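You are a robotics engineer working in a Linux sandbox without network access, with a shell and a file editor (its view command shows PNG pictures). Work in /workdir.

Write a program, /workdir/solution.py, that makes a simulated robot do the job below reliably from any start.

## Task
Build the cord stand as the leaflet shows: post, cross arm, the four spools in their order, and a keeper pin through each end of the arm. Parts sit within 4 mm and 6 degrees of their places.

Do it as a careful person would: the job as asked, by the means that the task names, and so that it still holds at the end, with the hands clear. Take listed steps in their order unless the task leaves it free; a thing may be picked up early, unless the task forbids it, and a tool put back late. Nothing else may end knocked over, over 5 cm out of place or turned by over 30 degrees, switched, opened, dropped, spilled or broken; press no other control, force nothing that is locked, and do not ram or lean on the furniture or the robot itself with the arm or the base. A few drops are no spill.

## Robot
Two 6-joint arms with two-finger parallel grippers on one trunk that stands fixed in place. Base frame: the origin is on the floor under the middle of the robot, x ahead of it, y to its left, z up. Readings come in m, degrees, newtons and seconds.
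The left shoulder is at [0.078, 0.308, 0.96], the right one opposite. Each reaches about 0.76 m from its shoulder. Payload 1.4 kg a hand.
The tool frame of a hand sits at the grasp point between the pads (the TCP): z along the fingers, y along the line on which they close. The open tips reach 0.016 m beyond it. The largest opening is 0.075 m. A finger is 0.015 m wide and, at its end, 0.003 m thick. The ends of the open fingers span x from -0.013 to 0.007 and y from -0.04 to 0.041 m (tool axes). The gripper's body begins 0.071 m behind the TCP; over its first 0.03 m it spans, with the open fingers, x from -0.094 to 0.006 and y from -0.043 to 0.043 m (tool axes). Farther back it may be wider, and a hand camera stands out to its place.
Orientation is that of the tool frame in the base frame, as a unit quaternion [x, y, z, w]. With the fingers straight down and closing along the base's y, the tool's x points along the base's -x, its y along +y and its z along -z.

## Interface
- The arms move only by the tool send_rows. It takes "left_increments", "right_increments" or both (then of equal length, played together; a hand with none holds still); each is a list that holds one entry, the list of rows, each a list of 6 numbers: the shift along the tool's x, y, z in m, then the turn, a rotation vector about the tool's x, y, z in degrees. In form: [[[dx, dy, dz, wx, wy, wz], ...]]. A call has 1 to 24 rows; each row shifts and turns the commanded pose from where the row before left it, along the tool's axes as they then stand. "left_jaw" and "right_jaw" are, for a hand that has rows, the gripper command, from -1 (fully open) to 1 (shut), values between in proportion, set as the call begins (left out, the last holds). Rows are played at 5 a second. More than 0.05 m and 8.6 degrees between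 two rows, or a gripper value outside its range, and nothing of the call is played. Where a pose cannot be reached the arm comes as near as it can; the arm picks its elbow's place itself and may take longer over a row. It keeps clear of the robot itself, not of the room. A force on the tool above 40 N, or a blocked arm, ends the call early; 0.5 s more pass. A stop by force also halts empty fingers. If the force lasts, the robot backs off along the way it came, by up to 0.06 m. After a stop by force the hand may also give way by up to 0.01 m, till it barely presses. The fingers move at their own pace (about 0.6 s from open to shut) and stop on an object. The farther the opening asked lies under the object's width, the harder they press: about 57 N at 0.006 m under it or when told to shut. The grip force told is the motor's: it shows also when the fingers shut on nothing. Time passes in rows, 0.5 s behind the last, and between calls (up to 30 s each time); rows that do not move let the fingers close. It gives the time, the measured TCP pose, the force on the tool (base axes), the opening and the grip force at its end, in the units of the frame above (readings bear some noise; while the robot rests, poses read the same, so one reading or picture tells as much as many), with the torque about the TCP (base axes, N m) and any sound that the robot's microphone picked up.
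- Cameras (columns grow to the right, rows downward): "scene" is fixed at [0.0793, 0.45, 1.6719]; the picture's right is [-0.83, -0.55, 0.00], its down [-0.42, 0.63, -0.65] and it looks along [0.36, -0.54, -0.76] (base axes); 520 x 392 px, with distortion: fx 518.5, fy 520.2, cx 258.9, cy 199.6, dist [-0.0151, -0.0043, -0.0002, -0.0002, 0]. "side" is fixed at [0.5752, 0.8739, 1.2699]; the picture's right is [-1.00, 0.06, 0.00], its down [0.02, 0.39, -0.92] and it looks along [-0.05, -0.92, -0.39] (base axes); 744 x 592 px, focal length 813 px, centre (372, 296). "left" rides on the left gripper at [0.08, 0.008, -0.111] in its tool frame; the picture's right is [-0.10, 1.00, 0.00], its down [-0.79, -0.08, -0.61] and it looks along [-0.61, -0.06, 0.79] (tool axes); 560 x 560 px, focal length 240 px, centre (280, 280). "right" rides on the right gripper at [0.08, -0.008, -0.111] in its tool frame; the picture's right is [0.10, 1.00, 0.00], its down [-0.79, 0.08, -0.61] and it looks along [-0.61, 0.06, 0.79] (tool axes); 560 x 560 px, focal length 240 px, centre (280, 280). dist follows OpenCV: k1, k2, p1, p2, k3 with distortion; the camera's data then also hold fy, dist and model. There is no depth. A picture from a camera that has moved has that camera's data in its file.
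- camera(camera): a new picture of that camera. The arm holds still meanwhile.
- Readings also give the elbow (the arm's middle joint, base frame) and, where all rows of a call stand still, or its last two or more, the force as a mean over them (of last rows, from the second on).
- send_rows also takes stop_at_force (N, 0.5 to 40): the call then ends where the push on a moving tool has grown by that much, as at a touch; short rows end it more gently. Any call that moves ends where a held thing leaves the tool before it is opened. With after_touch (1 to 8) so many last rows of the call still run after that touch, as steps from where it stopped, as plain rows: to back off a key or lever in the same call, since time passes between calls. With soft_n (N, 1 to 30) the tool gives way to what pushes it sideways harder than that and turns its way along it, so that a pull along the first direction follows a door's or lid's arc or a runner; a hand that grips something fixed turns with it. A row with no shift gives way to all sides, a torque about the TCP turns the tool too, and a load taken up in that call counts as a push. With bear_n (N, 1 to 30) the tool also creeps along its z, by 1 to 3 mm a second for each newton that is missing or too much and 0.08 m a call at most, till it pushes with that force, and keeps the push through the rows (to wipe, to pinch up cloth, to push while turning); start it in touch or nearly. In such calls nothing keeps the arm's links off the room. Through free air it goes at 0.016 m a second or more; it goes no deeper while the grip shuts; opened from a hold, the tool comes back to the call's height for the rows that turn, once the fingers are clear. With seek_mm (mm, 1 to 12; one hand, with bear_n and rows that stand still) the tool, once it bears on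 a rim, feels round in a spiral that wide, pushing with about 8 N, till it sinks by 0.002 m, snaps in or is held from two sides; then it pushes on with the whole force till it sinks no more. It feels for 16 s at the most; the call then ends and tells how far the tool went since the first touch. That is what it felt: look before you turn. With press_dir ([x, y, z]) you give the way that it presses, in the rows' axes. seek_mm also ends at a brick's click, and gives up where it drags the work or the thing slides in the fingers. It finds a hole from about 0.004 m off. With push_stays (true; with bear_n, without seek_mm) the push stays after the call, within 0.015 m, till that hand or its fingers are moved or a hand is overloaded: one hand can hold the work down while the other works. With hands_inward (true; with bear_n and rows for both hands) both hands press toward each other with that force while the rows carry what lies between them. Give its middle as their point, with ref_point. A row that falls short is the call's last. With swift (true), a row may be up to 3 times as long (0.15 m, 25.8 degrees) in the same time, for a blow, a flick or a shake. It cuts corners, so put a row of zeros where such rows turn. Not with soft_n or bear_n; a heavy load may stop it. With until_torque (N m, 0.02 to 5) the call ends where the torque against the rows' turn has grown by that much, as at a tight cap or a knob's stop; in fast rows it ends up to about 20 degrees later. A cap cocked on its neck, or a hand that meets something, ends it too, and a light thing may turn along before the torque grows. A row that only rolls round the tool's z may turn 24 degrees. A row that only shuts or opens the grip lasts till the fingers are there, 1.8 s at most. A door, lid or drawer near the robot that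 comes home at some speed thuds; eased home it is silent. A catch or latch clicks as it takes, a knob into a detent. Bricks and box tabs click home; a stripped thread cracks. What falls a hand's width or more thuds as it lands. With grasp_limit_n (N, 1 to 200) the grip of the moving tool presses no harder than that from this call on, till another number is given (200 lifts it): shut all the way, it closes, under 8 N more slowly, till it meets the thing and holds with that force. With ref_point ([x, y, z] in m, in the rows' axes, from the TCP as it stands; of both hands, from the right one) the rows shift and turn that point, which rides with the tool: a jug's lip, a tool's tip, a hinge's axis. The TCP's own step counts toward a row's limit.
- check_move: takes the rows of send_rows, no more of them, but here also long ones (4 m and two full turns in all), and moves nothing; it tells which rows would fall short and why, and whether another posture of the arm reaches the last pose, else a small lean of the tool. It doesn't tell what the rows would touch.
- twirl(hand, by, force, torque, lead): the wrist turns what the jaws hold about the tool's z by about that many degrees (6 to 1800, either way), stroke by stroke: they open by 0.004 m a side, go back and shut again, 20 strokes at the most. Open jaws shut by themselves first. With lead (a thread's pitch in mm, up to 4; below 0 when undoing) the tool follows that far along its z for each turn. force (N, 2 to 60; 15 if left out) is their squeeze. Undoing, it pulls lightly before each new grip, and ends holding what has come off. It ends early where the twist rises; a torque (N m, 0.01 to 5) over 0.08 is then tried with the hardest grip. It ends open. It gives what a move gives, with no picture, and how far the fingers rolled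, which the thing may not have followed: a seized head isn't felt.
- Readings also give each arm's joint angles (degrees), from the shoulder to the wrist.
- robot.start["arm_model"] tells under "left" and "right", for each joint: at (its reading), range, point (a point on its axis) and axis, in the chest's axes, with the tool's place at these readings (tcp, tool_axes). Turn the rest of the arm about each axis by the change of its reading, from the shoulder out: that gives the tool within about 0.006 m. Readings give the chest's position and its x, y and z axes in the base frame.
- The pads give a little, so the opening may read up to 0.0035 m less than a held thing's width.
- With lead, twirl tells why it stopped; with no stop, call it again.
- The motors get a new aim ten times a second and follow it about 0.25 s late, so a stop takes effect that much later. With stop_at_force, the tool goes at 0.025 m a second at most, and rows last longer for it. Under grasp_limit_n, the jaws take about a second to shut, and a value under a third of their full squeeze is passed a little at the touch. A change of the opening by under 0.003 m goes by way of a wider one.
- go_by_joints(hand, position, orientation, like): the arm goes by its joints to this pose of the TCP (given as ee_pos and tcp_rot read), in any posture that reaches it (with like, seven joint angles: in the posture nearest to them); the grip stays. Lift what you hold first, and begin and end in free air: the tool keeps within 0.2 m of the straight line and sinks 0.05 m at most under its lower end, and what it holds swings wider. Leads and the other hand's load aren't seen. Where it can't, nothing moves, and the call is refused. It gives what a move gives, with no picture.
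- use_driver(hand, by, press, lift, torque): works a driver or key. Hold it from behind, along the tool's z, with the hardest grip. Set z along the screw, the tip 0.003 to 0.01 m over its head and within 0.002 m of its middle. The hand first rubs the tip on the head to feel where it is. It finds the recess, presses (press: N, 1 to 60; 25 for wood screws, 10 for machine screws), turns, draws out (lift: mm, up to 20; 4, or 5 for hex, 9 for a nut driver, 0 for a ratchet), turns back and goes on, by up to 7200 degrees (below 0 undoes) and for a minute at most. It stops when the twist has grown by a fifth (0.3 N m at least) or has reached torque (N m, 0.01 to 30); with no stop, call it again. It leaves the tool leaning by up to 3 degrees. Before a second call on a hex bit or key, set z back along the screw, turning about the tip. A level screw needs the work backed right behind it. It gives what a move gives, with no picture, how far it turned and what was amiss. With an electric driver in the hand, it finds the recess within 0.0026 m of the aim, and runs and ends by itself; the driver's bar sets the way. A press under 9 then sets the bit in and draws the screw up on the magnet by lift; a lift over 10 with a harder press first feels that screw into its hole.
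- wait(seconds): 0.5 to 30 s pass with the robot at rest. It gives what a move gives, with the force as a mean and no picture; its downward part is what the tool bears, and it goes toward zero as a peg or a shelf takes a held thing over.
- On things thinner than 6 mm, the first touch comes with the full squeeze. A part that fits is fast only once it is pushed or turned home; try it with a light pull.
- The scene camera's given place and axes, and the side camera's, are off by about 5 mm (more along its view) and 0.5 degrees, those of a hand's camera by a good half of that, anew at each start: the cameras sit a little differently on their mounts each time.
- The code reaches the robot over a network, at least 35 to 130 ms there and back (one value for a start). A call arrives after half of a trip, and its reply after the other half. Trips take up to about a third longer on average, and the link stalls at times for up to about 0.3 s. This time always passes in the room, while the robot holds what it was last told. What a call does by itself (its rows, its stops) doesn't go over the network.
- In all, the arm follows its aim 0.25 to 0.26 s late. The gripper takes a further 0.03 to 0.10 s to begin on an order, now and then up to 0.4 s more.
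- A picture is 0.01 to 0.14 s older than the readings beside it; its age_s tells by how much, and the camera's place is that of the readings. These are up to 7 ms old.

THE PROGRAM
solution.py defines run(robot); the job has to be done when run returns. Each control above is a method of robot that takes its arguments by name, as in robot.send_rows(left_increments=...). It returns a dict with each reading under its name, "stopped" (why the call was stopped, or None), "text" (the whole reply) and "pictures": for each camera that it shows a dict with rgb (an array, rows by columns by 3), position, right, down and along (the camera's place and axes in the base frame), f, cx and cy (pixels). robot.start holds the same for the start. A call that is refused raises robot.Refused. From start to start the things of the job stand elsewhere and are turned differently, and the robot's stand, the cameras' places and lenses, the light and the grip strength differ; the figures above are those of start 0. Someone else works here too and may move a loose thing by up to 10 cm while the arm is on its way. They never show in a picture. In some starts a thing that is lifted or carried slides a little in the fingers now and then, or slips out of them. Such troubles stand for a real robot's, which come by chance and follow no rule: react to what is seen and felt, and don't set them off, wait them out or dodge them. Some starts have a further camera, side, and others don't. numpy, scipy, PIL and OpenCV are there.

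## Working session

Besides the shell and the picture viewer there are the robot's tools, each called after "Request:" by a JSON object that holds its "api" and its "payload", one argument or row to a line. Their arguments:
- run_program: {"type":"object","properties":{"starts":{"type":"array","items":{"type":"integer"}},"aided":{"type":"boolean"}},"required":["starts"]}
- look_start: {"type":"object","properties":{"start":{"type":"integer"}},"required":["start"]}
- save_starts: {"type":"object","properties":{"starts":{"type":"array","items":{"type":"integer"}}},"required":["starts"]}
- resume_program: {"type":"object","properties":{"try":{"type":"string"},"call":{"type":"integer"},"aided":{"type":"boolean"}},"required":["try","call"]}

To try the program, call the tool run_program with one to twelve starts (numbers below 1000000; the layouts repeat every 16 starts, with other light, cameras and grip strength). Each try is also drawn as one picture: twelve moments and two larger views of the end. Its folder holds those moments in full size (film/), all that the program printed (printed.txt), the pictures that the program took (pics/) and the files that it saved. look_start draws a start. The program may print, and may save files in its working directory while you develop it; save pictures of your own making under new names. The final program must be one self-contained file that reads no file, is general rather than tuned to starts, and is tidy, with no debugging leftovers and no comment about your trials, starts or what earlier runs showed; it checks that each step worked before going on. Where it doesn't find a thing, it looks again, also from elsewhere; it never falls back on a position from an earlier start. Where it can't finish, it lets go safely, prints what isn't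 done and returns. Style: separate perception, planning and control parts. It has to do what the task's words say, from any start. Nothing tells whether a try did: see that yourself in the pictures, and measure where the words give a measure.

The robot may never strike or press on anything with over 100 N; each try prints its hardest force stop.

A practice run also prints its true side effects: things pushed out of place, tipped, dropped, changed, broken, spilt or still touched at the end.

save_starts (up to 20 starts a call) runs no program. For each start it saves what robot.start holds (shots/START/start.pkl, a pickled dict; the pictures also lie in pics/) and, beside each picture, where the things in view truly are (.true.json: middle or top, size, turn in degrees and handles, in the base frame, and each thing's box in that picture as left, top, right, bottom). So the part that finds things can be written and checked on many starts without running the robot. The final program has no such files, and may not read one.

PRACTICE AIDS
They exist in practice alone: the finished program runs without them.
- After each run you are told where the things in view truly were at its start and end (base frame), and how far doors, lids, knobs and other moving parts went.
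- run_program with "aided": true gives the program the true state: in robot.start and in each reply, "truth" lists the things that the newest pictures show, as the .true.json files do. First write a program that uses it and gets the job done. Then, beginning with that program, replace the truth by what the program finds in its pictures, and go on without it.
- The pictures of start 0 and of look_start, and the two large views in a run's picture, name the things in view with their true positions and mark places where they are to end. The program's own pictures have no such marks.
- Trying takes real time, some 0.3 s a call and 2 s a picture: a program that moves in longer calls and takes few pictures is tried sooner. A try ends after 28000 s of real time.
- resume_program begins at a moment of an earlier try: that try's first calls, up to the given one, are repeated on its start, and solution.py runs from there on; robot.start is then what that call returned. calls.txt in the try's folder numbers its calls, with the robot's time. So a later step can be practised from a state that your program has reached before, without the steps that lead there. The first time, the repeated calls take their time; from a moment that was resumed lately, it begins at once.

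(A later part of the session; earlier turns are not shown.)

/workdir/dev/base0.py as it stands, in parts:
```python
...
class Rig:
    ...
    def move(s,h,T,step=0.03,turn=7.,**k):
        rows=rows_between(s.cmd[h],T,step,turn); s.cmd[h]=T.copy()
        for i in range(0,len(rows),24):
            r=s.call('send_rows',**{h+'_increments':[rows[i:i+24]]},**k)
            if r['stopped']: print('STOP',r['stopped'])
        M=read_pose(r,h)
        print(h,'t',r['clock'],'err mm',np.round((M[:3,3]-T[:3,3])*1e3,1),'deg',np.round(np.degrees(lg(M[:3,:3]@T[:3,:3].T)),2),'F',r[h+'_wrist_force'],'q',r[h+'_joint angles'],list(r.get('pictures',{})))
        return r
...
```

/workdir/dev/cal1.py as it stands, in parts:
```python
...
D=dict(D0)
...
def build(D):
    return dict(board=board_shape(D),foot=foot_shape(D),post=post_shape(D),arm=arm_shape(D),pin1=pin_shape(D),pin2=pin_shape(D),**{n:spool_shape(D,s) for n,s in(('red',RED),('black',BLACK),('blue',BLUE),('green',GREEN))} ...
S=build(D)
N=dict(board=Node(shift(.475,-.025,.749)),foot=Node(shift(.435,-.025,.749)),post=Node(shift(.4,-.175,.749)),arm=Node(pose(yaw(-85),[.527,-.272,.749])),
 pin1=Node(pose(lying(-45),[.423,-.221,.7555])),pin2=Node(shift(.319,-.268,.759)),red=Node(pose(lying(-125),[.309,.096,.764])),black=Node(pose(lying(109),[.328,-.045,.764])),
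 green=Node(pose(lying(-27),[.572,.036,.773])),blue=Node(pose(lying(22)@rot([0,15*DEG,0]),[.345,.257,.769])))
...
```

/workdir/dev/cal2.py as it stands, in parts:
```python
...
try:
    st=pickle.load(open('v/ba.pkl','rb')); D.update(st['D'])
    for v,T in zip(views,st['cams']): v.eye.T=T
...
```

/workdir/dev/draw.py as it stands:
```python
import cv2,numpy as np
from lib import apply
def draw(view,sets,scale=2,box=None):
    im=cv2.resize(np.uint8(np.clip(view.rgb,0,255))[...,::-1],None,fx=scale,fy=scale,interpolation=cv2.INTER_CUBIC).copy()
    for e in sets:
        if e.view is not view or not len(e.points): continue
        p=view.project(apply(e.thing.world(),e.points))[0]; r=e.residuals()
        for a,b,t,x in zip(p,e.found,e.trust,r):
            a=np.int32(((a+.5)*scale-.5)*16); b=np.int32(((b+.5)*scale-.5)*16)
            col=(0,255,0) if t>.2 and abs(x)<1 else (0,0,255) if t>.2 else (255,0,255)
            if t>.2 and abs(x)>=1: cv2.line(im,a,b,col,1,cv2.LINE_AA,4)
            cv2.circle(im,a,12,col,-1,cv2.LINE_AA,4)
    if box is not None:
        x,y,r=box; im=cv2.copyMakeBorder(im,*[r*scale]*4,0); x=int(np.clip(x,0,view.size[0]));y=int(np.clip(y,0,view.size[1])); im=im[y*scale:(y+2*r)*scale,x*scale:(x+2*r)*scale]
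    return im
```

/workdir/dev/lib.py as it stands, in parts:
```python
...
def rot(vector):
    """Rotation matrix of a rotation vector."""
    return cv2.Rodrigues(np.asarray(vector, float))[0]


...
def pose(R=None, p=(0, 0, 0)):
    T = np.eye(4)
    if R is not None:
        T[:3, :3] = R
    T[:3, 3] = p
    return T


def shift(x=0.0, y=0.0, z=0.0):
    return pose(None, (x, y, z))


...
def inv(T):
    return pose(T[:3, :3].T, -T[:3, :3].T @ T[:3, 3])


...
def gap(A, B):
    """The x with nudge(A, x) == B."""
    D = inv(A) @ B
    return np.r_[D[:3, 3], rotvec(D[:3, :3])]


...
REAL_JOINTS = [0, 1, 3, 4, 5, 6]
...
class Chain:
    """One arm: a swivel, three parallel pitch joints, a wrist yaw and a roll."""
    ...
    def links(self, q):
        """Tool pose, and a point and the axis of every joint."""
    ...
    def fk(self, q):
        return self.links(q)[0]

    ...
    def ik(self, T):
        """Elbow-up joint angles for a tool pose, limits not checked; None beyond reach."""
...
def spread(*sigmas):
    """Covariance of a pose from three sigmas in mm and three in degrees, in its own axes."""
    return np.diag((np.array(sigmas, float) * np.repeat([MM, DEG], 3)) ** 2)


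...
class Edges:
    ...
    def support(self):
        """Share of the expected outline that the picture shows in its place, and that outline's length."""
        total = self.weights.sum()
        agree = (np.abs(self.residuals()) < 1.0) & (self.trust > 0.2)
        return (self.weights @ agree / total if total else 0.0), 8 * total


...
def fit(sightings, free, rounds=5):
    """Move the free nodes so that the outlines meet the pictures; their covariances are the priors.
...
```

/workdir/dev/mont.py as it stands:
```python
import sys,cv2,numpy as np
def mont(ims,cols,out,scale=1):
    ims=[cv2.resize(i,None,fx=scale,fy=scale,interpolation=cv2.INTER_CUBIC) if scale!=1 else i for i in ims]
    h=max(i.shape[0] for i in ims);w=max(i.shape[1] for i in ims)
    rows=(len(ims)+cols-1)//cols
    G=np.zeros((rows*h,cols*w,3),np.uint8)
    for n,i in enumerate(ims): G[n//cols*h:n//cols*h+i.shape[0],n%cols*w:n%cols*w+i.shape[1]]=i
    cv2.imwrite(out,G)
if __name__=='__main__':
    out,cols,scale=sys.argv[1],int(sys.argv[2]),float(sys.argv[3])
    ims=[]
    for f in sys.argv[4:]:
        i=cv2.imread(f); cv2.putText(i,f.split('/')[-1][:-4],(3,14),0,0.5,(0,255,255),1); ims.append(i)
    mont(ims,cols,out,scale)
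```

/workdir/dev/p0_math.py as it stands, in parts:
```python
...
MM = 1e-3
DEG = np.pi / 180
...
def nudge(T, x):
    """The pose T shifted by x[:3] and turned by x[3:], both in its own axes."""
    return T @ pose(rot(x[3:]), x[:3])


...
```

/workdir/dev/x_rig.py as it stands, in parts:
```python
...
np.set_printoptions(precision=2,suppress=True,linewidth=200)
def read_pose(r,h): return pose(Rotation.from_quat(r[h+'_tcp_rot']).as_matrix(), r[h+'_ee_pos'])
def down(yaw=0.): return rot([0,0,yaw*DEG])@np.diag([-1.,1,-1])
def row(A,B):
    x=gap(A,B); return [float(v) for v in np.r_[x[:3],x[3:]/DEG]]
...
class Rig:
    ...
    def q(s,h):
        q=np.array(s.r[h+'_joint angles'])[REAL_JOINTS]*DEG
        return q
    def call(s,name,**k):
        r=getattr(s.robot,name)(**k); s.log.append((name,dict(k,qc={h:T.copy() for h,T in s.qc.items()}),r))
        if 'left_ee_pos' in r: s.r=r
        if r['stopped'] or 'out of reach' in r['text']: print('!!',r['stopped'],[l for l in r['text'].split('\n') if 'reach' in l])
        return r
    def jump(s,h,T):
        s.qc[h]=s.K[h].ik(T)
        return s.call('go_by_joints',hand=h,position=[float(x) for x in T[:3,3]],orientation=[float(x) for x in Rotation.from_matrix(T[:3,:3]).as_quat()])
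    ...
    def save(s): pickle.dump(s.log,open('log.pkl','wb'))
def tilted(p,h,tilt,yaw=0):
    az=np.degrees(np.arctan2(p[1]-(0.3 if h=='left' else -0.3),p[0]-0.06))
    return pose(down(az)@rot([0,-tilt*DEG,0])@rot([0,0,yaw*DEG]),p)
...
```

View /workdir/v/a.png

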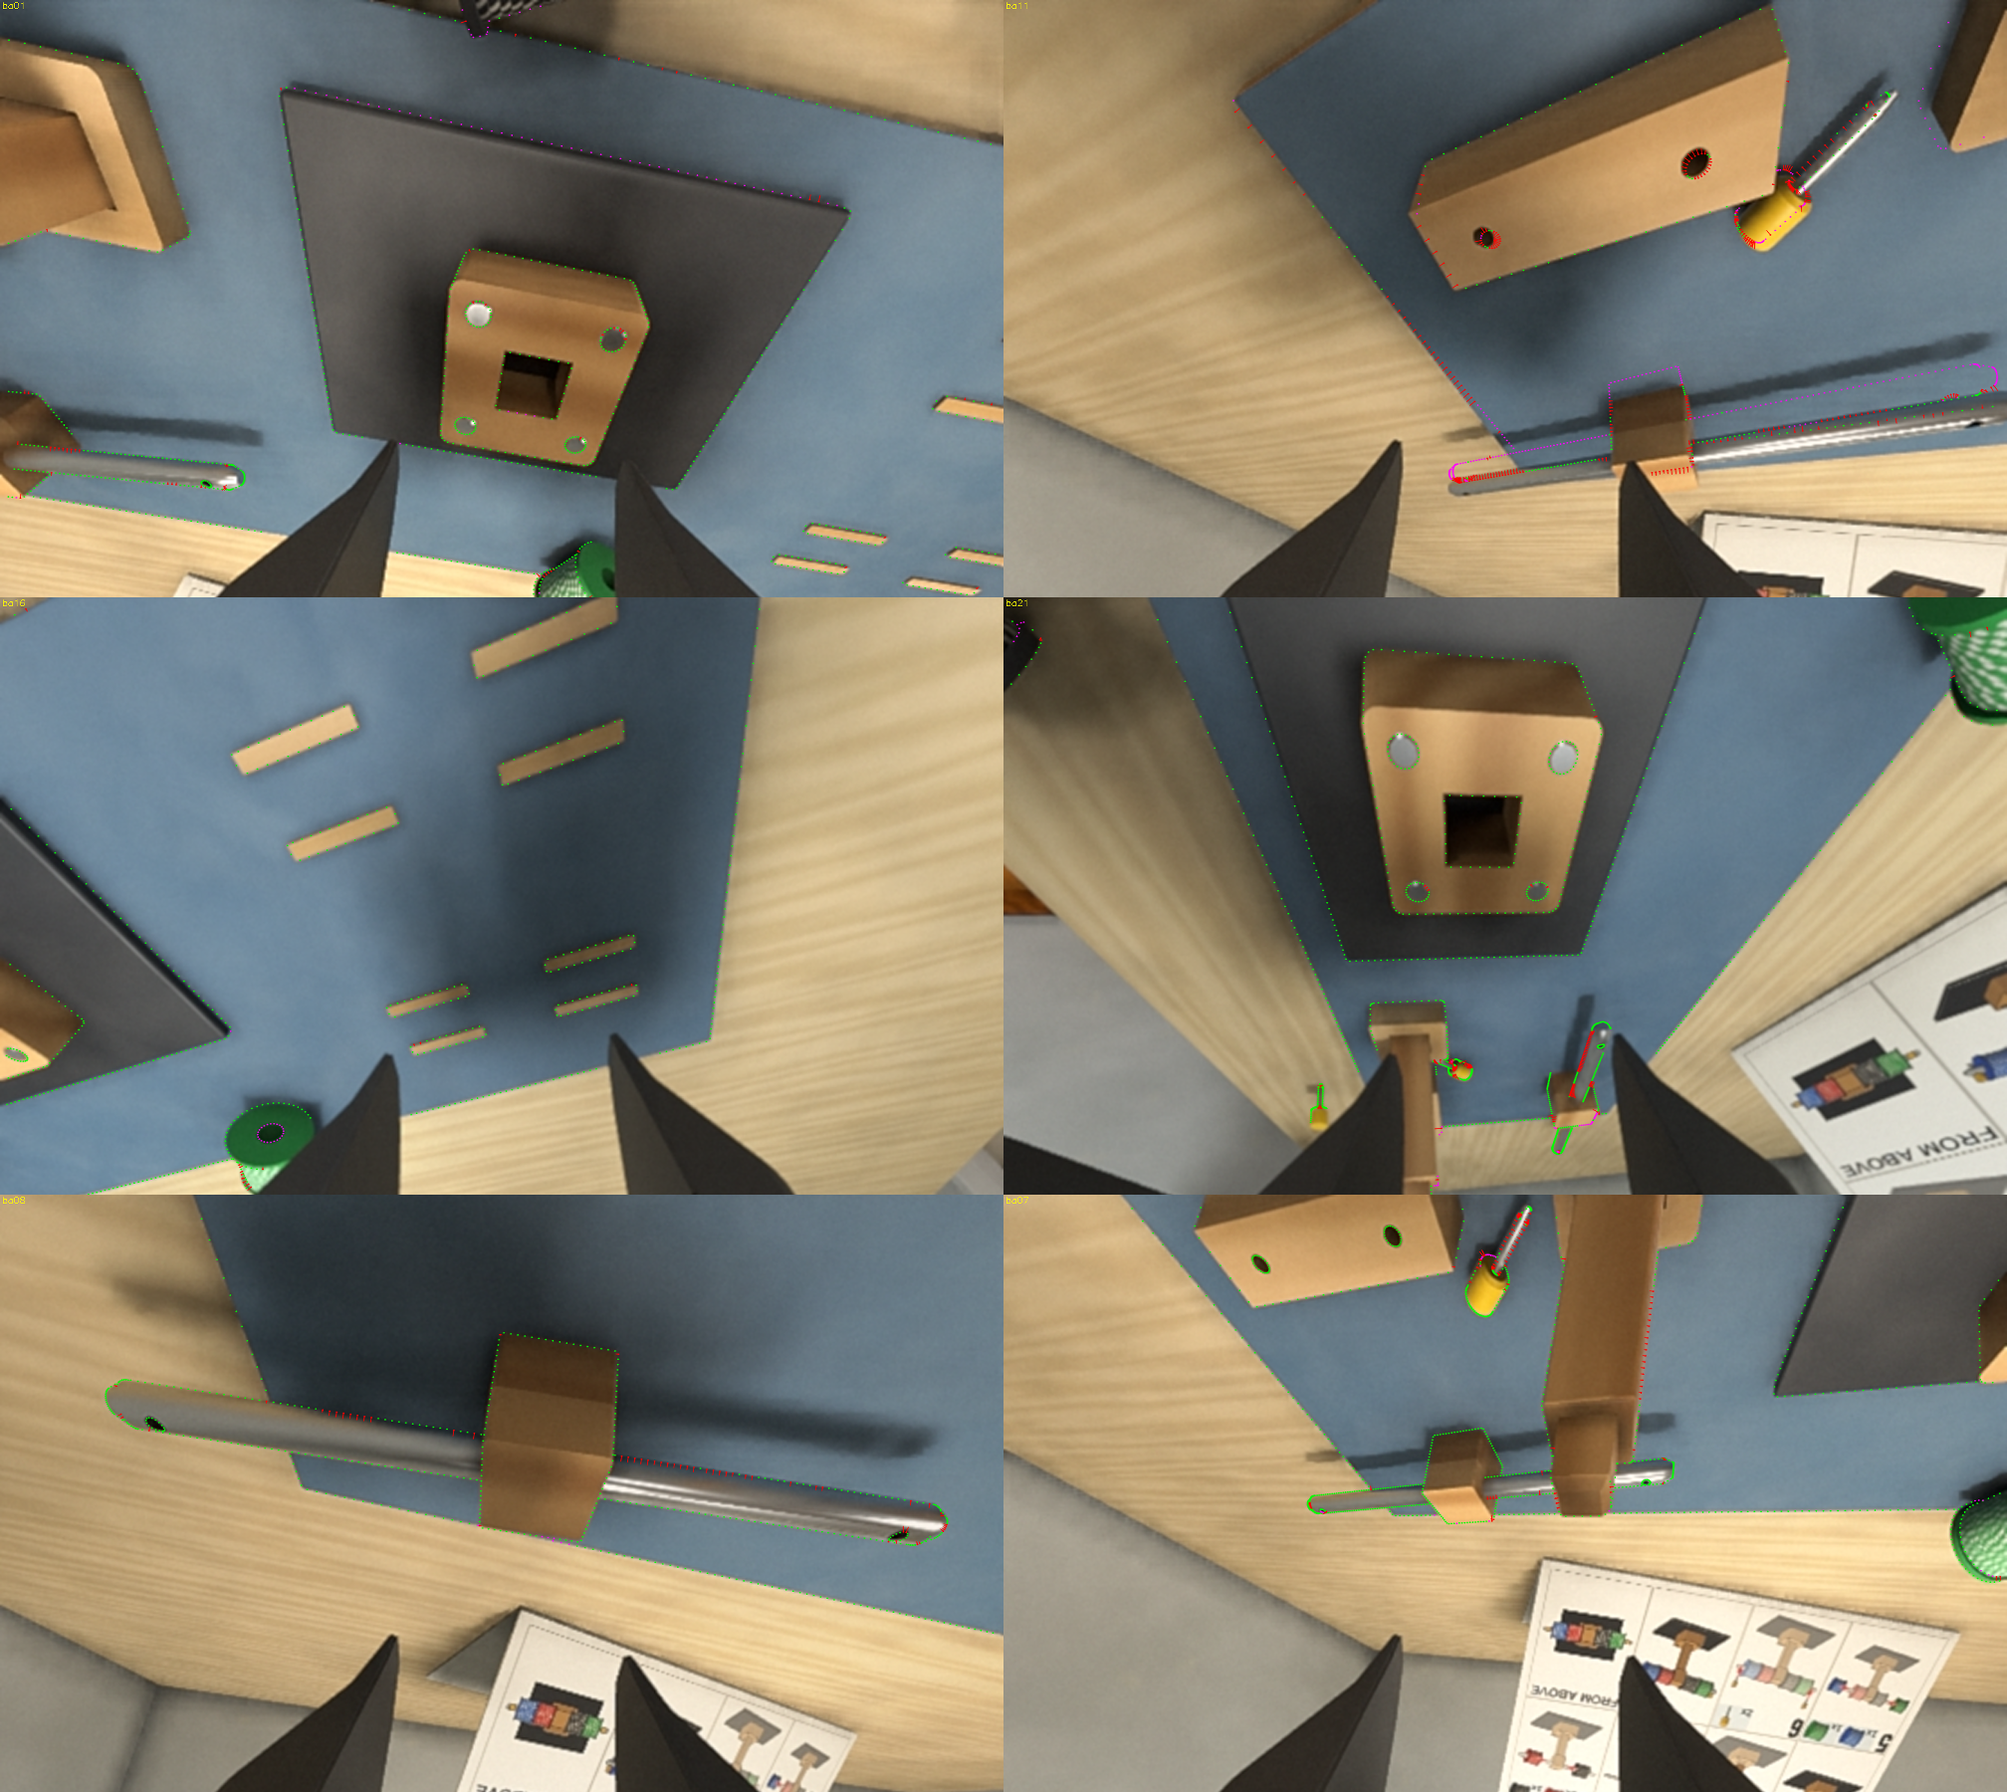

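```bash
cd /workdir; cat dev/an4.py | head -40; cat > dev/cal3.py <<'EOF'
import sys,pickle,time; sys.path.insert(0,'dev')
from cal1 import *
st=pickle.load(open('v/ba.pkl','rb')); D.update(st['D']); S=build(D)
for k in N: N[k].T=st['N'][k]; N[k].shape=S[k]
rng=np.random.default_rng(0)
for i,(v,T) in enumerate(zip(views,st['cams'])):
    scene=list(N.values())+[table,v.hand]; things=[N[k] for k in('board','foot','post','arm','pin1','pin2','green','blue')]
    def sc(sets):
        s=np.array([e.support() for e in sets]); return (s[:,0]*s[:,1]).sum()/s[:,1].sum()
    v.eye.T=T; v.eye.cov=spread(1,1,1,.3,.3,.3); sets,_=fit([(v,things,scene)],[v.eye],3); best=(sc(sets),v.eye.T); b0=best[0]
    if b0<0.7:
        for k in range(6):
            v.eye.T=nudge(best[1],rng.normal(size=6)*np.repeat([3*MM,1*DEG],3)*(k>0)); v.eye.cov=spread(8,8,8,2,2,2); sets,_=fit([(v,things,scene)],[v.eye],6)
            if sc(sets)>best[0]: best=(sc(sets),v.eye.T)
    print(i,round(b0,2),round(best[0],2),end=' | '); st['cams'][i]=best[1]
pickle.dump(st,open('v/ba.pkl','wb'))
EOF
python dev/cal3.py; python dev/cal2.py 1,.7,.5,.5
```

```text
import sys,pickle; sys.path.insert(0,'dev')
from lib import *
from mont import mont
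from scipy.optimize import least_squares
np.set_printoptions(precision=1,suppress=True,linewidth=200)
# hand-picked points of a few pictures -> rough sizes
L=pickle.load(open('runs/005_start1/log.pkl','rb'))
pics=[(c,p) for n,k,r in L[1:] for c,p in r['pictures'].items()]
L3=pickle.load(open('runs/003_start1/log.pkl','rb'))
pics+=[(c,p) for n,k,r in L3 for c,p in r['pictures'].items() if c in('left','right')]
def camT(p): return pose(Rotation.from_matrix(np.c_[p['right'],p['down'],p['along']]).as_matrix(),p['position'])
def proj(T,X):
    Y=apply(inv(T),X); return 279.5+240.4*Y[:,:2]/Y[:,2:],Y[:,2]
c=np.array([.475,-.025,.749])
gx,gy=np.meshgrid(np.arange(-.15,.151,.006),np.arange(-.37,.371,.008)); G=np.c_[gx.ravel(),gy.ravel(),0*gx.ravel()]
lab=((abs(G[:,0])<.12)&(abs(G[:,1])<.34)&~((abs(G[:,0]+.04)<.06)&(abs(G[:,1])<.085)))*2.-1
out=[];ims=[]
from scipy.optimize import minimize
from scipy.ndimage import map_coordinates
for cam,p in pics:
    im=p['rgb'].astype(np.float32)+8
    b=np.tanh((np.log(im[...,2]/im[...,0])-0.2)*8)
    m=np.ones((560,560),np.float32); cv2.fillPoly(m,[np.int32([[218,240],[80,380],[0,560],[560,560],[470,375],[345,240],[340,365],[222,365]])],0)
    T0=camT(p); x=np.zeros(6)
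    for sg in(8,3,1.2):
        bb=cv2.GaussianBlur(b*m,(0,0),sg)
        def cost(x):
            uv,z=proj(nudge(T0,x*[MM*3,MM*3,MM*3,DEG,DEG,DEG]),G+c); ok=z>.03
            return -(map_coordinates(bb,uv[ok].T[::-1],order=1)*lab[ok]*(0.2/z[ok])).sum()/30+0.02*(x**2).sum()
        x=minimize(cost,x,method='BFGS',options=dict(eps=0.02,maxiter=40)).x
    T=nudge(T0,x*[MM*3,MM*3,MM*3,DEG,DEG,DEG]); out.append((cam,p,T)); print(cam,x*[3,3,3,1,1,1])
pickle.dump(out,open('v/rough.pkl','wb'))
0 0.89 0.89 | 1 0.85 0.85 | 2 0.9 0.9 | 3 0.9 0.9 | 4 0.93 0.93 | 5 0.92 0.92 | 6 0.88 0.88 | 7 0.89 0.89 | 8 0.91 0.91 | 9 0.92 0.92 | 10 0.92 0.92 | 11 0.45 0.89 | 12 0.88 0.88 | 13 0.89 0.89 | 14 0.83 0.83 | 15 0.89 0.89 | 16 0.96 0.96 | 17 0.87 0.87 | 18 0.88 0.88 | 19 0.94 0.94 | 20 0.92 0.92 | 21 0.95 0.95 | 22 0.95 0.95 | 23 0.9 0.9 | 24 0.97 0.97 | 25 0.94 0.94 | 26 0.93 0.93 | 27 0.94 0.94 | 28 0.93 0.93 | 29 0.97 0.97 | 30 0.92 0.92 | 31 0.92 0.92 | 32 0.93 0.93 | 33 0.88 0.88 | 34 0.93 0.93 | 35 0.93 0.93 | 36 0.88 0.88 | 37 0.88 0.88 | 38 0.9 0.9 | 39 0.93 0.93 | 40 0.19 0.19 | 41 0.92 0.92 | 42 0.91 0.91 | 43 0.94 0.94 | 44 0.71 0.71 | 1.0 med 0.191 in 0.926 22
0.7 med 0.186 in 0.932 16
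0.5 med 0.182 in 0.936 16
0.5 med 0.182 in 0.936 16
strip_y1=190.41(0.09) strip_y2=275.49(0.09) strip_x=55.27(0.03) strip_xc=-4.91(0.05) strip_dx=14.58(0.02) strip_w=2.79(0.02) strip_l=21.88(0.06) strip_h=2.93(0.08) blk_x=-75.17(0.03) blk_y=-252.80(0.05) blk_hx=12.98(0.02) blk_hy=44.45(0.04) blk_h=23.97(0.09) blk_hole=27.57(0.06) blk_hr=2.88(0.04) hold_h=22.05(0.03) hold_z=16.11(0.11) hold_r=3.09(0.15) plate_t=7.49(0.08) plate_hx=59.67(0.03) plate_hy=84.50(0.04) fb_h=29.99(0.02) fb_r=3.63(0.12) fb_z=36.41(0.07) sock=11.13(0.03) screw=21.09(0.03) screw_r=3.92(0.03) screw_z=35.99(0.08) post_h=10.99(0.05) post_r=1.19(0.22) post_z=104.46(0.15) ten_h=7.03(0.03) ten_z=121.14(0.19) ten_taper=0.77(0.01) hub_hx=16.80(0.04) hub_hy=16.53(0.07) hub_z=39.14(0.16) rod_z=27.48(0.12) rod_r=6.02(0.02) rod_l=119.17(0.18) rod_taper=0.59(0.02) hole_x=111.09(0.13) hole_r=2.18(0.08) fl_t=2.94(0.03) cord_r=22.00(0.03) bore=7.13(0.10) head_r=6.32(0.04) head_l=14.76(0.24) head_top=0.13(0.24) shaft_r=1.80(0.07) shaft_l=34.23(0.50) tip_taper=0.42(0.08)
board [475. -25. 749.] [0. 0. 0. 0. 0. 0.]
foot [434.81 -24.88 749.11] [-0.19  0.12  0.11 -0.02 -0.01  0.02]
post [ 399.96 -175.09  749.01] [-0.04 -0.09  0.01  0.02 -0.21  0.07]
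arm [ 526.81 -272.28  748.88] [-0.   -0.04  0.08  0.05  0.01  0.01]
pin1 [ 423.04 -221.23  755.58] [-0.69  0.2  -0.13  0.7   1.97 -0.15]
pin2 [ 318.54 -268.38  758.57] [-0.01 -0.02 -0.26 -0.23  0.11  0.02]
red [308.77  97.16 763.32] [ 0.02 -0.    0.02 -0.01  0.   -0.14]
black [327.96 -45.23 763.62] [ 0.04 -0.   -0.04 -0.02  0.04 -0.02]
green [571.96  36.33 773.3 ] [ 0.05  0.01 -0.02  0.02 -0.02  0.4 ]
blue [344.14 257.53 768.45] [ 0.04  0.02 -0.01 -0.01 -0.    0.08]
```

```bash
cd /workdir; cat > dev/an6.py <<'EOF'
import sys,pickle; sys.path.insert(0,'dev')
from lib import *
from scipy.optimize import least_squares
np.set_printoptions(precision=2,suppress=True,linewidth=200)
st=pickle.load(open('v/ba.pkl','rb'))
def camT(p): return pose(Rotation.from_matrix(np.c_[p['right'],p['down'],p['along']]).as_matrix(),p['position'])
def read_pose(r,h): return pose(Rotation.from_quat(r[h+'_tcp_rot']).as_matrix(), r[h+'_ee_pos'])
recs=[]
for run,skip in(('005',1),('003',0)):
    L=pickle.load(open(f'runs/{run}_start1/log.pkl','rb')); K={h:Chain(L[0][2],h) for h in('left','right')}
    last=L[0][2]; prev={h:None for h in K}; dirn={h:np.zeros(6) for h in K}
    for j,(n,k,r) in enumerate(L):
        if 'left_ee_pos' in r:
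            for h in K:
                d=(np.array(r[h+'_joint angles'])-np.array(last[h+'_joint angles']))[REAL_JOINTS]
                dirn[h]=np.where(abs(d)>0.5,np.sign(d),dirn[h])
            last=r
        if j<skip: continue
        for c,p in r['pictures'].items():
            if c in K: recs.append(dict(h=c,rep=camT(p),tool=read_pose(last,c),q=np.array(last[c+'_joint angles'])[REAL_JOINTS]*DEG,dirn=dirn[c].copy(),run=run,F=last[c+'_wrist_force']))
for r,T in zip(recs,st['cams']): r['true']=T
MOUNT={'left':pose(rot(np.array([-28.42,-31.32,91.75])*DEG),[.080,.008,-.1117]),'right':pose(rot(np.array([-30.6,-27.7,81.1])*DEG),[.080,-.008,-.1117])}
U=np.repeat([MM,DEG],3)
for i,r in enumerate(recs):
    h=r['h']; r['qc']=K[h].ik(r['rep']@inv(MOUNT[h])); r['qt']=K[h].ik(r['true']@inv(MOUNT[h])); r['q']=K[h].ik(r['tool'])
    print(i,r['run'],h[0],r['q']/DEG,'rep-read',gap(r['tool']@MOUNT[h],r['rep'])/U,'true-read',(r['qt']-r['q'])/DEG,r['dirn'].astype(int))
pickle.dump((recs,K),open('v/recs.pkl','wb'))
EOF
python dev/an6.py
```

```text
0 005 r [35.98 43.54 77.05 34.68 91.88  5.05] rep-read [ 0.83 -0.17 -0.78  0.18 -0.11  0.01] true-read [-0.24  3.79 -5.2   4.96  2.28 -2.81] [ 1  1 -1 -1  1  1]
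1 005 r [34.49 53.21 62.02 55.58 95.07 33.28] rep-read [ 0.45 -0.65 -1.01  0.02 -0.05 -0.04] true-read [-0.01  3.65 -5.3   4.98  2.49 -2.83] [-1  1 -1  1  1  1]
2 005 r [ 37.6   45.56  71.65  46.65  77.11 -40.17] rep-read [ 1.6   0.3  -0.11  0.08 -0.09  0.15] true-read [-0.21  3.96 -5.59  5.07  2.62 -2.41] [ 1  1  1 -1 -1 -1]
3 005 r [ 32.63  24.48 107.54   5.63  71.26 -20.75] rep-read [ 1.28 -0.16 -0.02  0.04 -0.08  0.13] true-read [ 0.12  3.54 -4.08  4.12  2.28 -2.49] [-1  1  1 -1 -1  1]
4 005 r [20.47 30.89 81.38 52.16 89.76 -0.08] rep-read [ 0.72 -0.73 -0.85  0.02  0.01 -0.03] true-read [ 0.29  3.22 -3.76  3.68  2.33 -2.49] [-1  1 -1  1  1  1]
5 005 r [ 20.51  -3.55 132.23   1.05  89.92  -0.07] rep-read [ 0.63  0.24 -0.65  0.09 -0.07  0.01] true-read [ 0.09  3.79 -2.52  2.02  2.01 -2.48] [-1  1  1 -1  1  1]
6 005 r [ 11.97   2.15 125.86  13.09  55.88 -35.46] rep-read [ 0.92  0.62 -0.18  0.04 -0.05  0.11] true-read [ 0.96  3.58 -2.83  2.23  2.71 -1.54] [-1  1 -1  1 -1 -1]
7 005 r [ 26.3    4.9  120.3   19.8  120.12  36.28] rep-read [-0.11 -0.08 -1.14  0.05 -0.1  -0.12] true-read [-0.58  2.87 -2.09  2.11  1.91 -3.07] [ 1  1 -1  1  1  1]
8 005 r [  3.22  30.7  103.13   6.61  89.21  -1.  ] rep-read [ 0.49  0.05 -0.89  0.17 -0.06  0.  ] true-read [ 0.75  3.41 -4.34  4.31  2.5  -1.88] [-1  1 -1 -1 -1 -1]
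9 005 r [ -6.11  38.29  89.08  20.95 115.93  35.61] rep-read [-0.73 -0.2  -0.76  0.02 -0.02 -0.1 ] true-read [ 0.79  3.07 -4.1   4.47  2.   -1.92] [-1  1 -1  1  1  1]
10 005 r [ 2.4  47.54 74.2  57.71 90.48  2.74] rep-read [ 0.72 -0.86 -0.49  0.04 -0.14  0.05] true-read [ 0.61  3.54 -5.11  4.43  2.45 -1.71] [ 1  1 -1  1 -1 -1]
11 005 r [  2.78  18.13 119.91  15.22 105.42  28.9 ] rep-read [ 0.   -0.56 -1.14  0.07 -0.04 -0.01] true-read [ 0.34  3.05 -3.11  3.42  2.16 -2.03] [ 1  1  1 -1  1  1]
12 005 r [  6.52   8.36 136.89   9.05  93.16   6.27] rep-read [ 1.02 -0.6  -1.08  0.07 -0.06 -0.02] true-read [ 0.6   3.53 -2.81  2.37  2.53 -1.88] [ 1  1  1 -1 -1 -1]
13 005 r [ 4.08 44.01 79.73 51.56 92.92 33.17] rep-read [ 0.38 -0.71 -0.88  0.05 -0.17 -0.05] true-read [ 0.83  3.2  -4.49  4.53  2.65 -1.77] [-1  1 -1  1 -1  1]
14 005 r [ 45.06  28.87 105.44  26.72  81.89 -22.96] rep-read [ 1.11  0.04  0.14 -0.   -0.02  0.08] true-read [-0.73  3.25 -3.53  3.69  2.38 -3.1 ] [ 1  1  1 -1 -1 -1]
15 005 r [40.16 39.48 87.84 42.81 92.87 19.32] rep-read [ 1.11 -0.06 -0.69  0.19 -0.07  0.02] true-read [-0.26  3.21 -3.97  4.18  2.48 -3.01] [-1  1 -1  1  1  1]
16 005 l [12.16 42.19 77.46 50.42 90.07  1.9 ] rep-read [-1.13 -0.42 -0.05  0.   -0.11 -0.06] true-read [ 1.54 -2.33  3.3  -2.56  3.67  0.59] [ 1  1 -1 -1 -1  1]
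17 005 l [27.33 63.58 43.96 37.57 90.02  0.53] rep-read [-0.84 -0.03  0.17  0.01 -0.04 -0.1 ] true-read [ 1.45 -2.92  5.4  -3.68  4.26  0.28] [ 1  1 -1 -1 -1 -1]
18 005 l [  9.44   7.24 135.65   9.69 104.04  25.34] rep-read [-0.82 -0.19 -0.59  0.09 -0.1   0.03] true-read [ 2.2  -1.94  1.45 -0.44  3.95  1.09] [-1  1  1 -1  1  1]
19 005 l [37.93 42.37 80.8  56.27 90.46  3.49] rep-read [-0.86  0.18  0.42 -0.05 -0.06 -0.03] true-read [ 1.65 -1.26  1.58 -1.76  4.32  0.93] [ 1  1 -1  1 -1 -1]
20 005 l [40.76 43.09 76.17 30.88 90.21  1.4 ] rep-read [-1.39  0.36  0.43  0.07  0.01 -0.05] true-read [ 1.66 -1.12  1.74 -1.54  4.64  0.53] [ 1  1 -1 -1 -1 -1]
21 005 l [ 40.48  45.75  71.52  38.23  71.82 -35.72] rep-read [-0.64  0.15  0.71 -0.1  -0.04 -0.01] true-read [ 1.66 -1.45  2.38 -2.31  4.43  0.42] [ 1  1 -1  1 -1 -1]
22 003 r [16.24 13.21 92.17 74.21 89.4  15.78] rep-read [ 0.7  -0.82 -0.67  0.1  -0.11  0.03] true-read [ 0.18  2.48 -1.85  2.29  2.6  -2.13] [0 0 0 0 0 0]
23 003 l [45.69 19.65 83.41 76.3  90.17 45.23] rep-read [-0.92 -0.32  0.31  0.02 -0.03  0.14] true-read [ 2.57 -0.75  0.56 -0.77  4.5   1.62] [0 0 0 0 0 0]
24 003 l [ 9.39 10.5  96.   74.41 90.54 10.77] rep-read [ 0.14 -0.22  0.07  0.09 -0.3   0.35] true-read [ 1.98 -2.12  1.83 -1.33  3.57  1.24] [-1 -1  1 -1  0 -1]
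25 003 l [ 6.97 38.77 53.68 85.21 90.64  7.18] rep-read [-0.63  0.25 -0.6   0.34 -0.11  0.07] true-read [ 1.74 -4.2   5.89 -4.03  3.55  0.69] [-1  1 -1  1  0 -1]
26 003 l [ 6.9  38.68 72.91 69.17 90.6   6.9 ] rep-read [-1.06  0.19  1.68 -0.43 -0.04 -0.02] true-read [ 1.7  -2.48  2.85 -1.49  3.63  0.73] [-1  1  1 -1  0 -1]
27 003 l [22.36 47.43 58.97 72.24 90.3  21.21] rep-read [-2.07 -0.31 -0.87  0.18  0.04 -0.03] true-read [ 1.44 -2.05  2.76 -2.28  3.92  0.35] [ 1  1 -1  1  0  1]
28 003 l [ 6.79 41.43 72.96 67.65 90.55  7.94] rep-read [ 0.33 -0.34  0.06 -0.03 -0.16  0.21] true-read [ 1.85 -2.23  3.05 -2.37  3.69  1.11] [-1 -1  1 -1  0 -1]
29 003 l [ 8.65 11.12 94.73 73.18 90.49  8.3 ] rep-read [-1.26 -0.65 -1.31  0.14  0.03 -0.05] true-read [ 1.47 -1.68  1.88 -2.    3.59  0.7 ] [ 1 -1  1  1  0 -1]
30 003 l [ 19.53  57.17  34.3   55.3  100.59  16.12] rep-read [-1.16  0.05  1.15 -0.1  -0.11  0.05] true-read [ 1.48 -4.09  6.67 -3.12  4.13  0.35] [ 1  1 -1 -1  1  1]
31 003 r [13.58 37.27 56.91 83.32 89.43 13.93] rep-read [ 0.48 -0.88 -1.61  0.48 -0.16 -0.1 ] true-read [ 0.52  2.91 -3.66  3.31  2.46 -2.07] [-1  1 -1  1  0 -1]
32 003 r [29.11 51.94 39.06 82.26 89.65 28.56] rep-read [ 0.38 -0.29 -0.5   0.13 -0.08 -0.01] true-read [ 0.08  4.84 -7.39  5.49  2.65 -2.55] [ 1  1 -1 -1  0  1]
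33 003 r [29.12 53.32 61.8  66.4  89.68 28.66] rep-read [ 0.79 -0.89  0.34 -0.21  0.11  0.11] true-read [ 0.03  3.66 -5.56  5.82  2.63 -2.53] [ 1  1  1 -1  0  1]
34 003 r [28.98 51.2  40.27 82.41 89.57 28.54] rep-read [ 1.14  0.01 -1.02 -0.31 -0.02  0.07] true-read [ 0.2   4.77 -6.56  5.62  2.74 -2.39] [ 1 -1 -1  1  0  1]
35 003 r [11.73 33.41 76.66 71.51 89.77 13.1 ] rep-read [-0.93 -1.   -0.6  -0.02  0.06 -0.07] true-read [ 0.64  3.32 -3.74  3.77  2.45 -1.68] [-1 -1  1 -1  0 -1]
36 003 r [ 1.26 54.58 36.87 81.43 89.76  2.31] rep-read [-0.55 -2.03  1.04  0.41 -0.02 -0.13] true-read [ 0.99  4.28 -4.08  5.62  2.51 -1.3 ] [-1  1 -1  1  0 -1]
37 003 r [ 1.21 61.28 43.5  74.19 89.8   1.79] rep-read [ 0.38 -1.1   0.42 -0.1  -0.05 -0.05] true-read [ 0.75  4.7  -8.24  6.65  2.44 -1.73] [-1  1  1 -1  0 -1]
38 003 r [12.   65.96 38.09 73.93 89.83 10.97] rep-read [ 1.8  -0.28 -1.09  0.23 -0.09  0.16] true-read [  0.06   5.81 -10.07   7.14   2.47  -2.54] [ 1  1 -1 -1  0  1]
39 003 r [-9.97 64.29 40.64 72.34 89.67 -8.59] rep-read [-1.6  -2.93 -0.72  0.79  0.28 -0.14] true-read [ 0.7   5.37 -9.19  6.7   2.27 -1.48] [-1 -1  1 -1  0 -1]
40 003 r [-10.23  66.61  23.27  77.13  89.71  -9.62] rep-read [ 0.45 -1.78  0.77 -0.   -0.09  0.07] true-read [-0.26  0.5  -1.75 -1.31 -0.46 -0.24] [-1  1 -1  1  0 -1]
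41 003 r [  1.45  11.24 118.17  51.72  89.63   0.76] rep-read [ 0.76 -1.58 -0.02 -0.17 -0.13  0.12] true-read [ 0.4   3.   -7.52  2.47  2.28 -2.18] [ 1 -1  1 -1  0  1]
42 003 r [  1.61  22.05 130.37  27.79  89.54   1.61] rep-read [ 0.47 -1.28  0.35 -0.29 -0.14 -0.05] true-read [ 0.63  2.47 -3.07  3.73  2.46 -1.65] [ 1  1  1 -1  0  1]
43 003 r [  1.71   7.28 112.61  58.95  89.69   1.71] rep-read [ 0.36 -0.91 -1.98  0.42  0.02  0.08] true-read [ 0.52  2.85 -1.08  0.42  2.27 -1.85] [ 1 -1 -1  1  0  1]
44 003 r [  1.61   7.16 112.61  60.8   89.64   1.61] rep-read [ 0.46 -0.49 -0.81  0.15 -0.03  0.09] true-read [ 0.58  2.76 -1.8   1.75  2.31 -1.78] [ 1 -1 -1  1  0  1]
```

```bash
cd /workdir; cat > dev/an7.py <<'EOF'
import sys,pickle; sys.path.insert(0,'dev')
from lib import *
from scipy.optimize import least_squares
np.set_printoptions(precision=2,suppress=True,linewidth=200)
recs,K=pickle.load(open('v/recs.pkl','rb'))
MOUNT={'left':pose(rot(np.array([-28.42,-31.32,91.75])*DEG),[.080,.008,-.1117]),'right':pose(rot(np.array([-30.6,-27.7,81.1])*DEG),[.080,-.008,-.1117])}
U=np.repeat([MM,DEG],3)
def grav(k,q):
    T,P,A=k.links(q)
    ms=[(1,(P[1]+P[2])/2,1.0),(2,(P[2]+P[3])/2,1.0),(3,(P[3]+P[4])/2,.5),(5,P[4]+T[:3,:3]@[0.01,0,.07],1.0)]
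    t=np.zeros(6)
    for j,c,m in ms:
        for i in range(j+1): t[i]+=A[i]@np.cross(c-P[i],[0,0,-9.81*m])
    return t
for h in('right','left'):
  for src in('q','qc'):
   for runs in(('005',),('005','003')):
    R=[r for i,r in enumerate(recs) if r['h']==h and i not in(40,41,44) and r['run'] in runs]; k=K[h]
    for r in R: r['g']=grav(k,r[src])
    for name,use in(('off+mount',[1,1,0,0,0]),('+sag',[1,1,1,0,0]),('+back',[1,1,1,1,0]),('+sag+base',[1,1,1,0,1]),('all',[1,1,1,1,1])):
        sg=np.r_[[3]*6,[3,3,3,.5,.5,.5],[.3,.3,.5,1,1,1],[.2]*6,[3,3,3,.5,.5,.5]]*np.repeat(use,6)
        def res(x):
            p=x*sg; o=[]
            for r in R:
                q=r[src]+(p[:6]+p[12:18]*r['g']+p[18:24]*r['dirn'])*DEG
                B=shift(*k.base); T=nudge(B,p[24:]*U)@inv(B)@k.fk(q)@nudge(MOUNT[h],p[6:12]*U)
                o.append(gap(T,r['true'])/U)
            return np.array(o)
        s=least_squares(lambda x:np.r_[(res(x)/[.7,.7,.7,.15,.15,.15]).ravel(),x],np.zeros(30)); p=s.x*sg; e=res(s.x)
        print(h,src,len(R),name,'rms',np.sqrt((e**2).mean(0)),'| off',p[:6],'mount',p[6:12],'sag',p[12:18],'bl',p[18:24],'base',p[24:]) if src=='qc' and len(runs)==2 else print(h,src,len(R),name,'rms',np.sqrt((e**2).mean(0)))
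EOF
python dev/an7.py
```

```text
right q 16 off+mount rms [3.42 3.25 1.73 0.19 0.19 0.22]
right q 16 +sag rms [3.35 1.92 1.84 0.34 0.18 0.23]
right q 16 +back rms [3.17 1.73 1.47 0.35 0.18 0.16]
right q 16 +sag+base rms [0.59 0.28 0.51 0.1  0.17 0.11]
right q 16 all rms [0.46 0.23 0.34 0.08 0.09 0.05]
right q 28 off+mount rms [3.41 3.36 2.26 0.59 0.2  0.24]
right q 28 +sag rms [3.39 2.64 2.14 0.68 0.19 0.24]
right q 28 +back rms [2.99 2.6  1.94 0.68 0.19 0.23]
right q 28 +sag+base rms [1.21 1.66 1.68 0.54 0.17 0.12]
right q 28 all rms [0.95 1.61 1.55 0.56 0.11 0.11]
right qc 16 off+mount rms [3.6  3.49 1.86 0.17 0.18 0.22]
right qc 16 +sag rms [3.53 2.   1.98 0.35 0.17 0.23]
right qc 16 +back rms [3.35 1.8  1.6  0.36 0.18 0.17]
right qc 16 +sag+base rms [0.58 0.3  0.44 0.08 0.15 0.09]
right qc 16 all rms [0.37 0.23 0.25 0.06 0.07 0.04]
right qc 28 off+mount rms [3.82 3.69 2.68 0.65 0.24 0.27] | off [ 0.3   2.17 -2.49  3.1   2.23 -2.21] mount [-0.56  1.06  3.02  0.39 -0.11 -0.12] sag [0. 0. 0. 0. 0. 0.] bl [0. 0. 0. 0. 0. 0.] base [0. 0. 0. 0. 0. 0.]
right qc 28 +sag rms [3.79 2.78 2.5  0.76 0.22 0.27] | off [ 0.32  3.68 -3.83  3.11  2.2  -2.2 ] mount [-0.81  1.69  2.6   0.26 -0.15 -0.14] sag [ 0.   -0.14  0.27 -0.36  0.78  0.11] bl [0. 0. 0. 0. 0. 0.] base [0. 0. 0. 0. 0. 0.]
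right qc 28 +back rms [3.27 2.68 2.32 0.75 0.25 0.28] | off [ 0.3   3.71 -3.93  2.94  2.15 -2.19] mount [-0.84  1.73  1.98  0.41 -0.19 -0.17] sag [-0.   -0.15  0.29 -0.44  1.17 -0.01] bl [-0.25  0.07 -0.03 -0.11  0.07 -0.23] base [0. 0. 0. 0. 0. 0.]
right qc 28 +sag+base rms [1.52 1.67 2.05 0.6  0.19 0.15] | off [ 0.55 -0.56  0.18  3.95  1.85 -1.98] mount [-1.85 -3.48  3.3  -0.05 -0.27 -0.14] sag [ 0.    0.07 -0.15  0.54  0.95  0.15] bl [ 0. -0. -0.  0. -0. -0.] base [13.24  2.82 -5.67 -0.2  -0.49  0.02]
right qc 28 all rms [1.14 1.59 1.88 0.62 0.16 0.15] | off [ 0.51 -0.31  0.11  3.99  1.81 -1.99] mount [-1.82 -3.17  2.75 -0.02 -0.3  -0.16] sag [ 0.    0.07 -0.18  0.55  0.64  0.06] bl [-0.11 -0.08 -0.06 -0.1  -0.08 -0.16] base [12.74  2.82 -6.36 -0.2  -0.5   0.01]
left q 6 off+mount rms [1.04 1.26 1.56 0.25 0.26 0.23]
left q 6 +sag rms [0.95 0.97 1.51 0.2  0.25 0.22]
left q 6 +back rms [0.82 0.95 1.41 0.23 0.23 0.21]
left q 6 +sag+base rms [0.6  0.45 0.28 0.09 0.16 0.04]
left q 6 all rms [0.5  0.41 0.26 0.1  0.12 0.06]
left q 14 off+mount rms [1.73 1.51 2.45 0.43 0.25 0.29]
left q 14 +sag rms [1.59 1.33 2.21 0.31 0.25 0.28]
left q 14 +back rms [1.42 1.17 1.8  0.32 0.21 0.29]
left q 14 +sag+base rms [1.26 0.95 1.42 0.27 0.14 0.1 ]
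left q 14 all rms [0.82 0.86 1.09 0.25 0.13 0.11]
left qc 6 off+mount rms [1.05 1.18 1.42 0.23 0.23 0.24]
left qc 6 +sag rms [0.9  0.85 1.38 0.21 0.22 0.22]
left qc 6 +back rms [0.78 0.8  1.32 0.21 0.21 0.21]
left qc 6 +sag+base rms [0.61 0.41 0.27 0.09 0.13 0.04]
left qc 6 all rms [0.48 0.36 0.25 0.08 0.11 0.05]
left qc 14 off+mount rms [2.08 1.55 2.89 0.54 0.24 0.35] | off [ 1.19 -0.93  0.8  -1.15  3.73  0.39] mount [-1.95 -3.13 -3.33 -0.14  0.08  0.18] sag [0. 0. 0. 0. 0. 0.] bl [0. 0. 0. 0. 0. 0.] base [0. 0. 0. 0. 0. 0.]
left qc 14 +sag rms [1.96 1.37 2.64 0.45 0.24 0.34] | off [ 1.16 -1.15  0.56 -0.72  3.33  0.38] mount [-1.94 -5.16 -1.63 -0.23  0.4   0.43] sag [-0.    0.02 -0.06  1.06  2.04  0.11] bl [0. 0. 0. 0. 0. 0.] base [0. 0. 0. 0. 0. 0.]
left qc 14 +back rms [1.75 1.2  2.08 0.44 0.23 0.34] | off [ 1.2  -1.32  1.24 -0.28  3.52  0.4 ] mount [-2.11 -5.69 -0.74 -0.53  0.17  0.27] sag [ 0.    0.06 -0.26  0.85  0.86  0.07] bl [-0.06 -0.19 -0.07 -0.33 -0.3  -0.14] base [0. 0. 0. 0. 0. 0.]
left qc 14 +sag+base rms [1.73 1.05 2.06 0.42 0.16 0.16] | off [ 0.62  0.15 -0.9  -0.65  2.99 -0.13] mount [ 0.01  0.19 -1.66 -0.17  0.36  0.28] sag [-0.    0.01  0.18  0.63  1.2   0.07] bl [ 0. -0. -0.  0. -0.  0.] base [-6.02 -3.92 -4.33 -0.02 -1.13 -0.02]
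left qc 14 all rms [1.31 0.97 1.62 0.37 0.18 0.2 ] | off [ 0.82  0.01 -0.01 -0.34  3.11  0.03] mount [-0.25 -0.01 -1.35 -0.21  0.22  0.18] sag [ 0.    0.05 -0.08  0.46  0.42  0.05] bl [-0.14 -0.16 -0.06 -0.29 -0.08 -0.14] base [-5.9  -2.41 -5.09 -0.   -1.25 -0.02]
```

```bash
cd /workdir; cat > dev/x_fric.py <<'EOF'

def run(robot):
    g=Rig(robot); H=('left','right')
    def both(qs,**k):
        kw={}
        for h in H:
            K=g.K[h]; seq=[g.qc[h]]+[base[h]+q*DEG for q in qs]; P=[K.fk(q) for q in seq]; g.qc[h]=seq[-1]
            kw[h+'_increments']=[[row(a,b) for a,b in zip(P,P[1:])]]
        return g.call('send_rows',**kw,**k)
    base={}
    for h,y in(('left',.15),('right',-.15)):
        T=tilted([.44,y,.96],h,35); g.jump(h,T); base[h]=g.qc[h].copy()
    robot.wait(seconds=2)
    one=np.ones(6); alt=np.array([1,1,-1,1,1,1.])
    def show(tag):
        print(tag.ljust(24),*[(g.q(h)-base[h])/DEG for h in H],round(g.r['clock'],1))
    def ramp(a,b,n): return list(np.linspace(a,b,n+1)[1:])
    d=np.array([.35,1.4,.8,.9,.65,.7])
    for rep in range(2):
      for dist,n in((3,2),(3,6),(1.5,1),(1.5,4),(.8,1)):
        for s in(alt,-alt):
            both([-s*(d+dist)]*4+ramp(-s*(d+dist),-s*(dist-d),1)+ramp(-s*(dist-d),s*d,n)+[s*d]*4); show(f'appr {dist} {n} {s[0]}')
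    g.call('wait',seconds=2); show('wait')
    for K_,m in((0,1),(.5,1),(1,1),(2,1)):
        both([-alt*(d+3)]*4+ramp(-alt*(d+3),alt*d,4)+[alt*d]*4); show('reset')
        for k in range(1,7):
            c=alt*(d+.15*k); both([c+alt*K_*d]*m+[c]*4); show(f'kick {K_} to {.15*k:.2f}')
    # decaying dither around the target
    for tgt in(0,.2,.4,.1,-.3,0):
        seq=[alt*tgt+alt*d*a*(-1)**i for i,a in enumerate(np.linspace(2.6,.6,10)) for _ in range(2)]
        both(seq+[alt*tgt]*3); show(f'dither {tgt}')
    for tgt in(0,.2,.4,.1,-.3,0):
        seq=[alt*tgt+alt*d*a*(-1)**i for i,a in enumerate(np.linspace(3.5,.8,20))]
        both(seq+[alt*tgt]*3); show(f'fast dither {tgt}')
    r=g.r; print({k:v for k,v in r.items() if k not in('pictures','text','truth')})
    p=robot.start['pictures']['left']; print({k:v for k,v in p.items() if k!='rgb'})
    g.save()
EOF
cat dev/p0_math.py dev/p1_kin.py dev/x_rig.py dev/x_fric.py > solution.py
```

```text
(no output)
```

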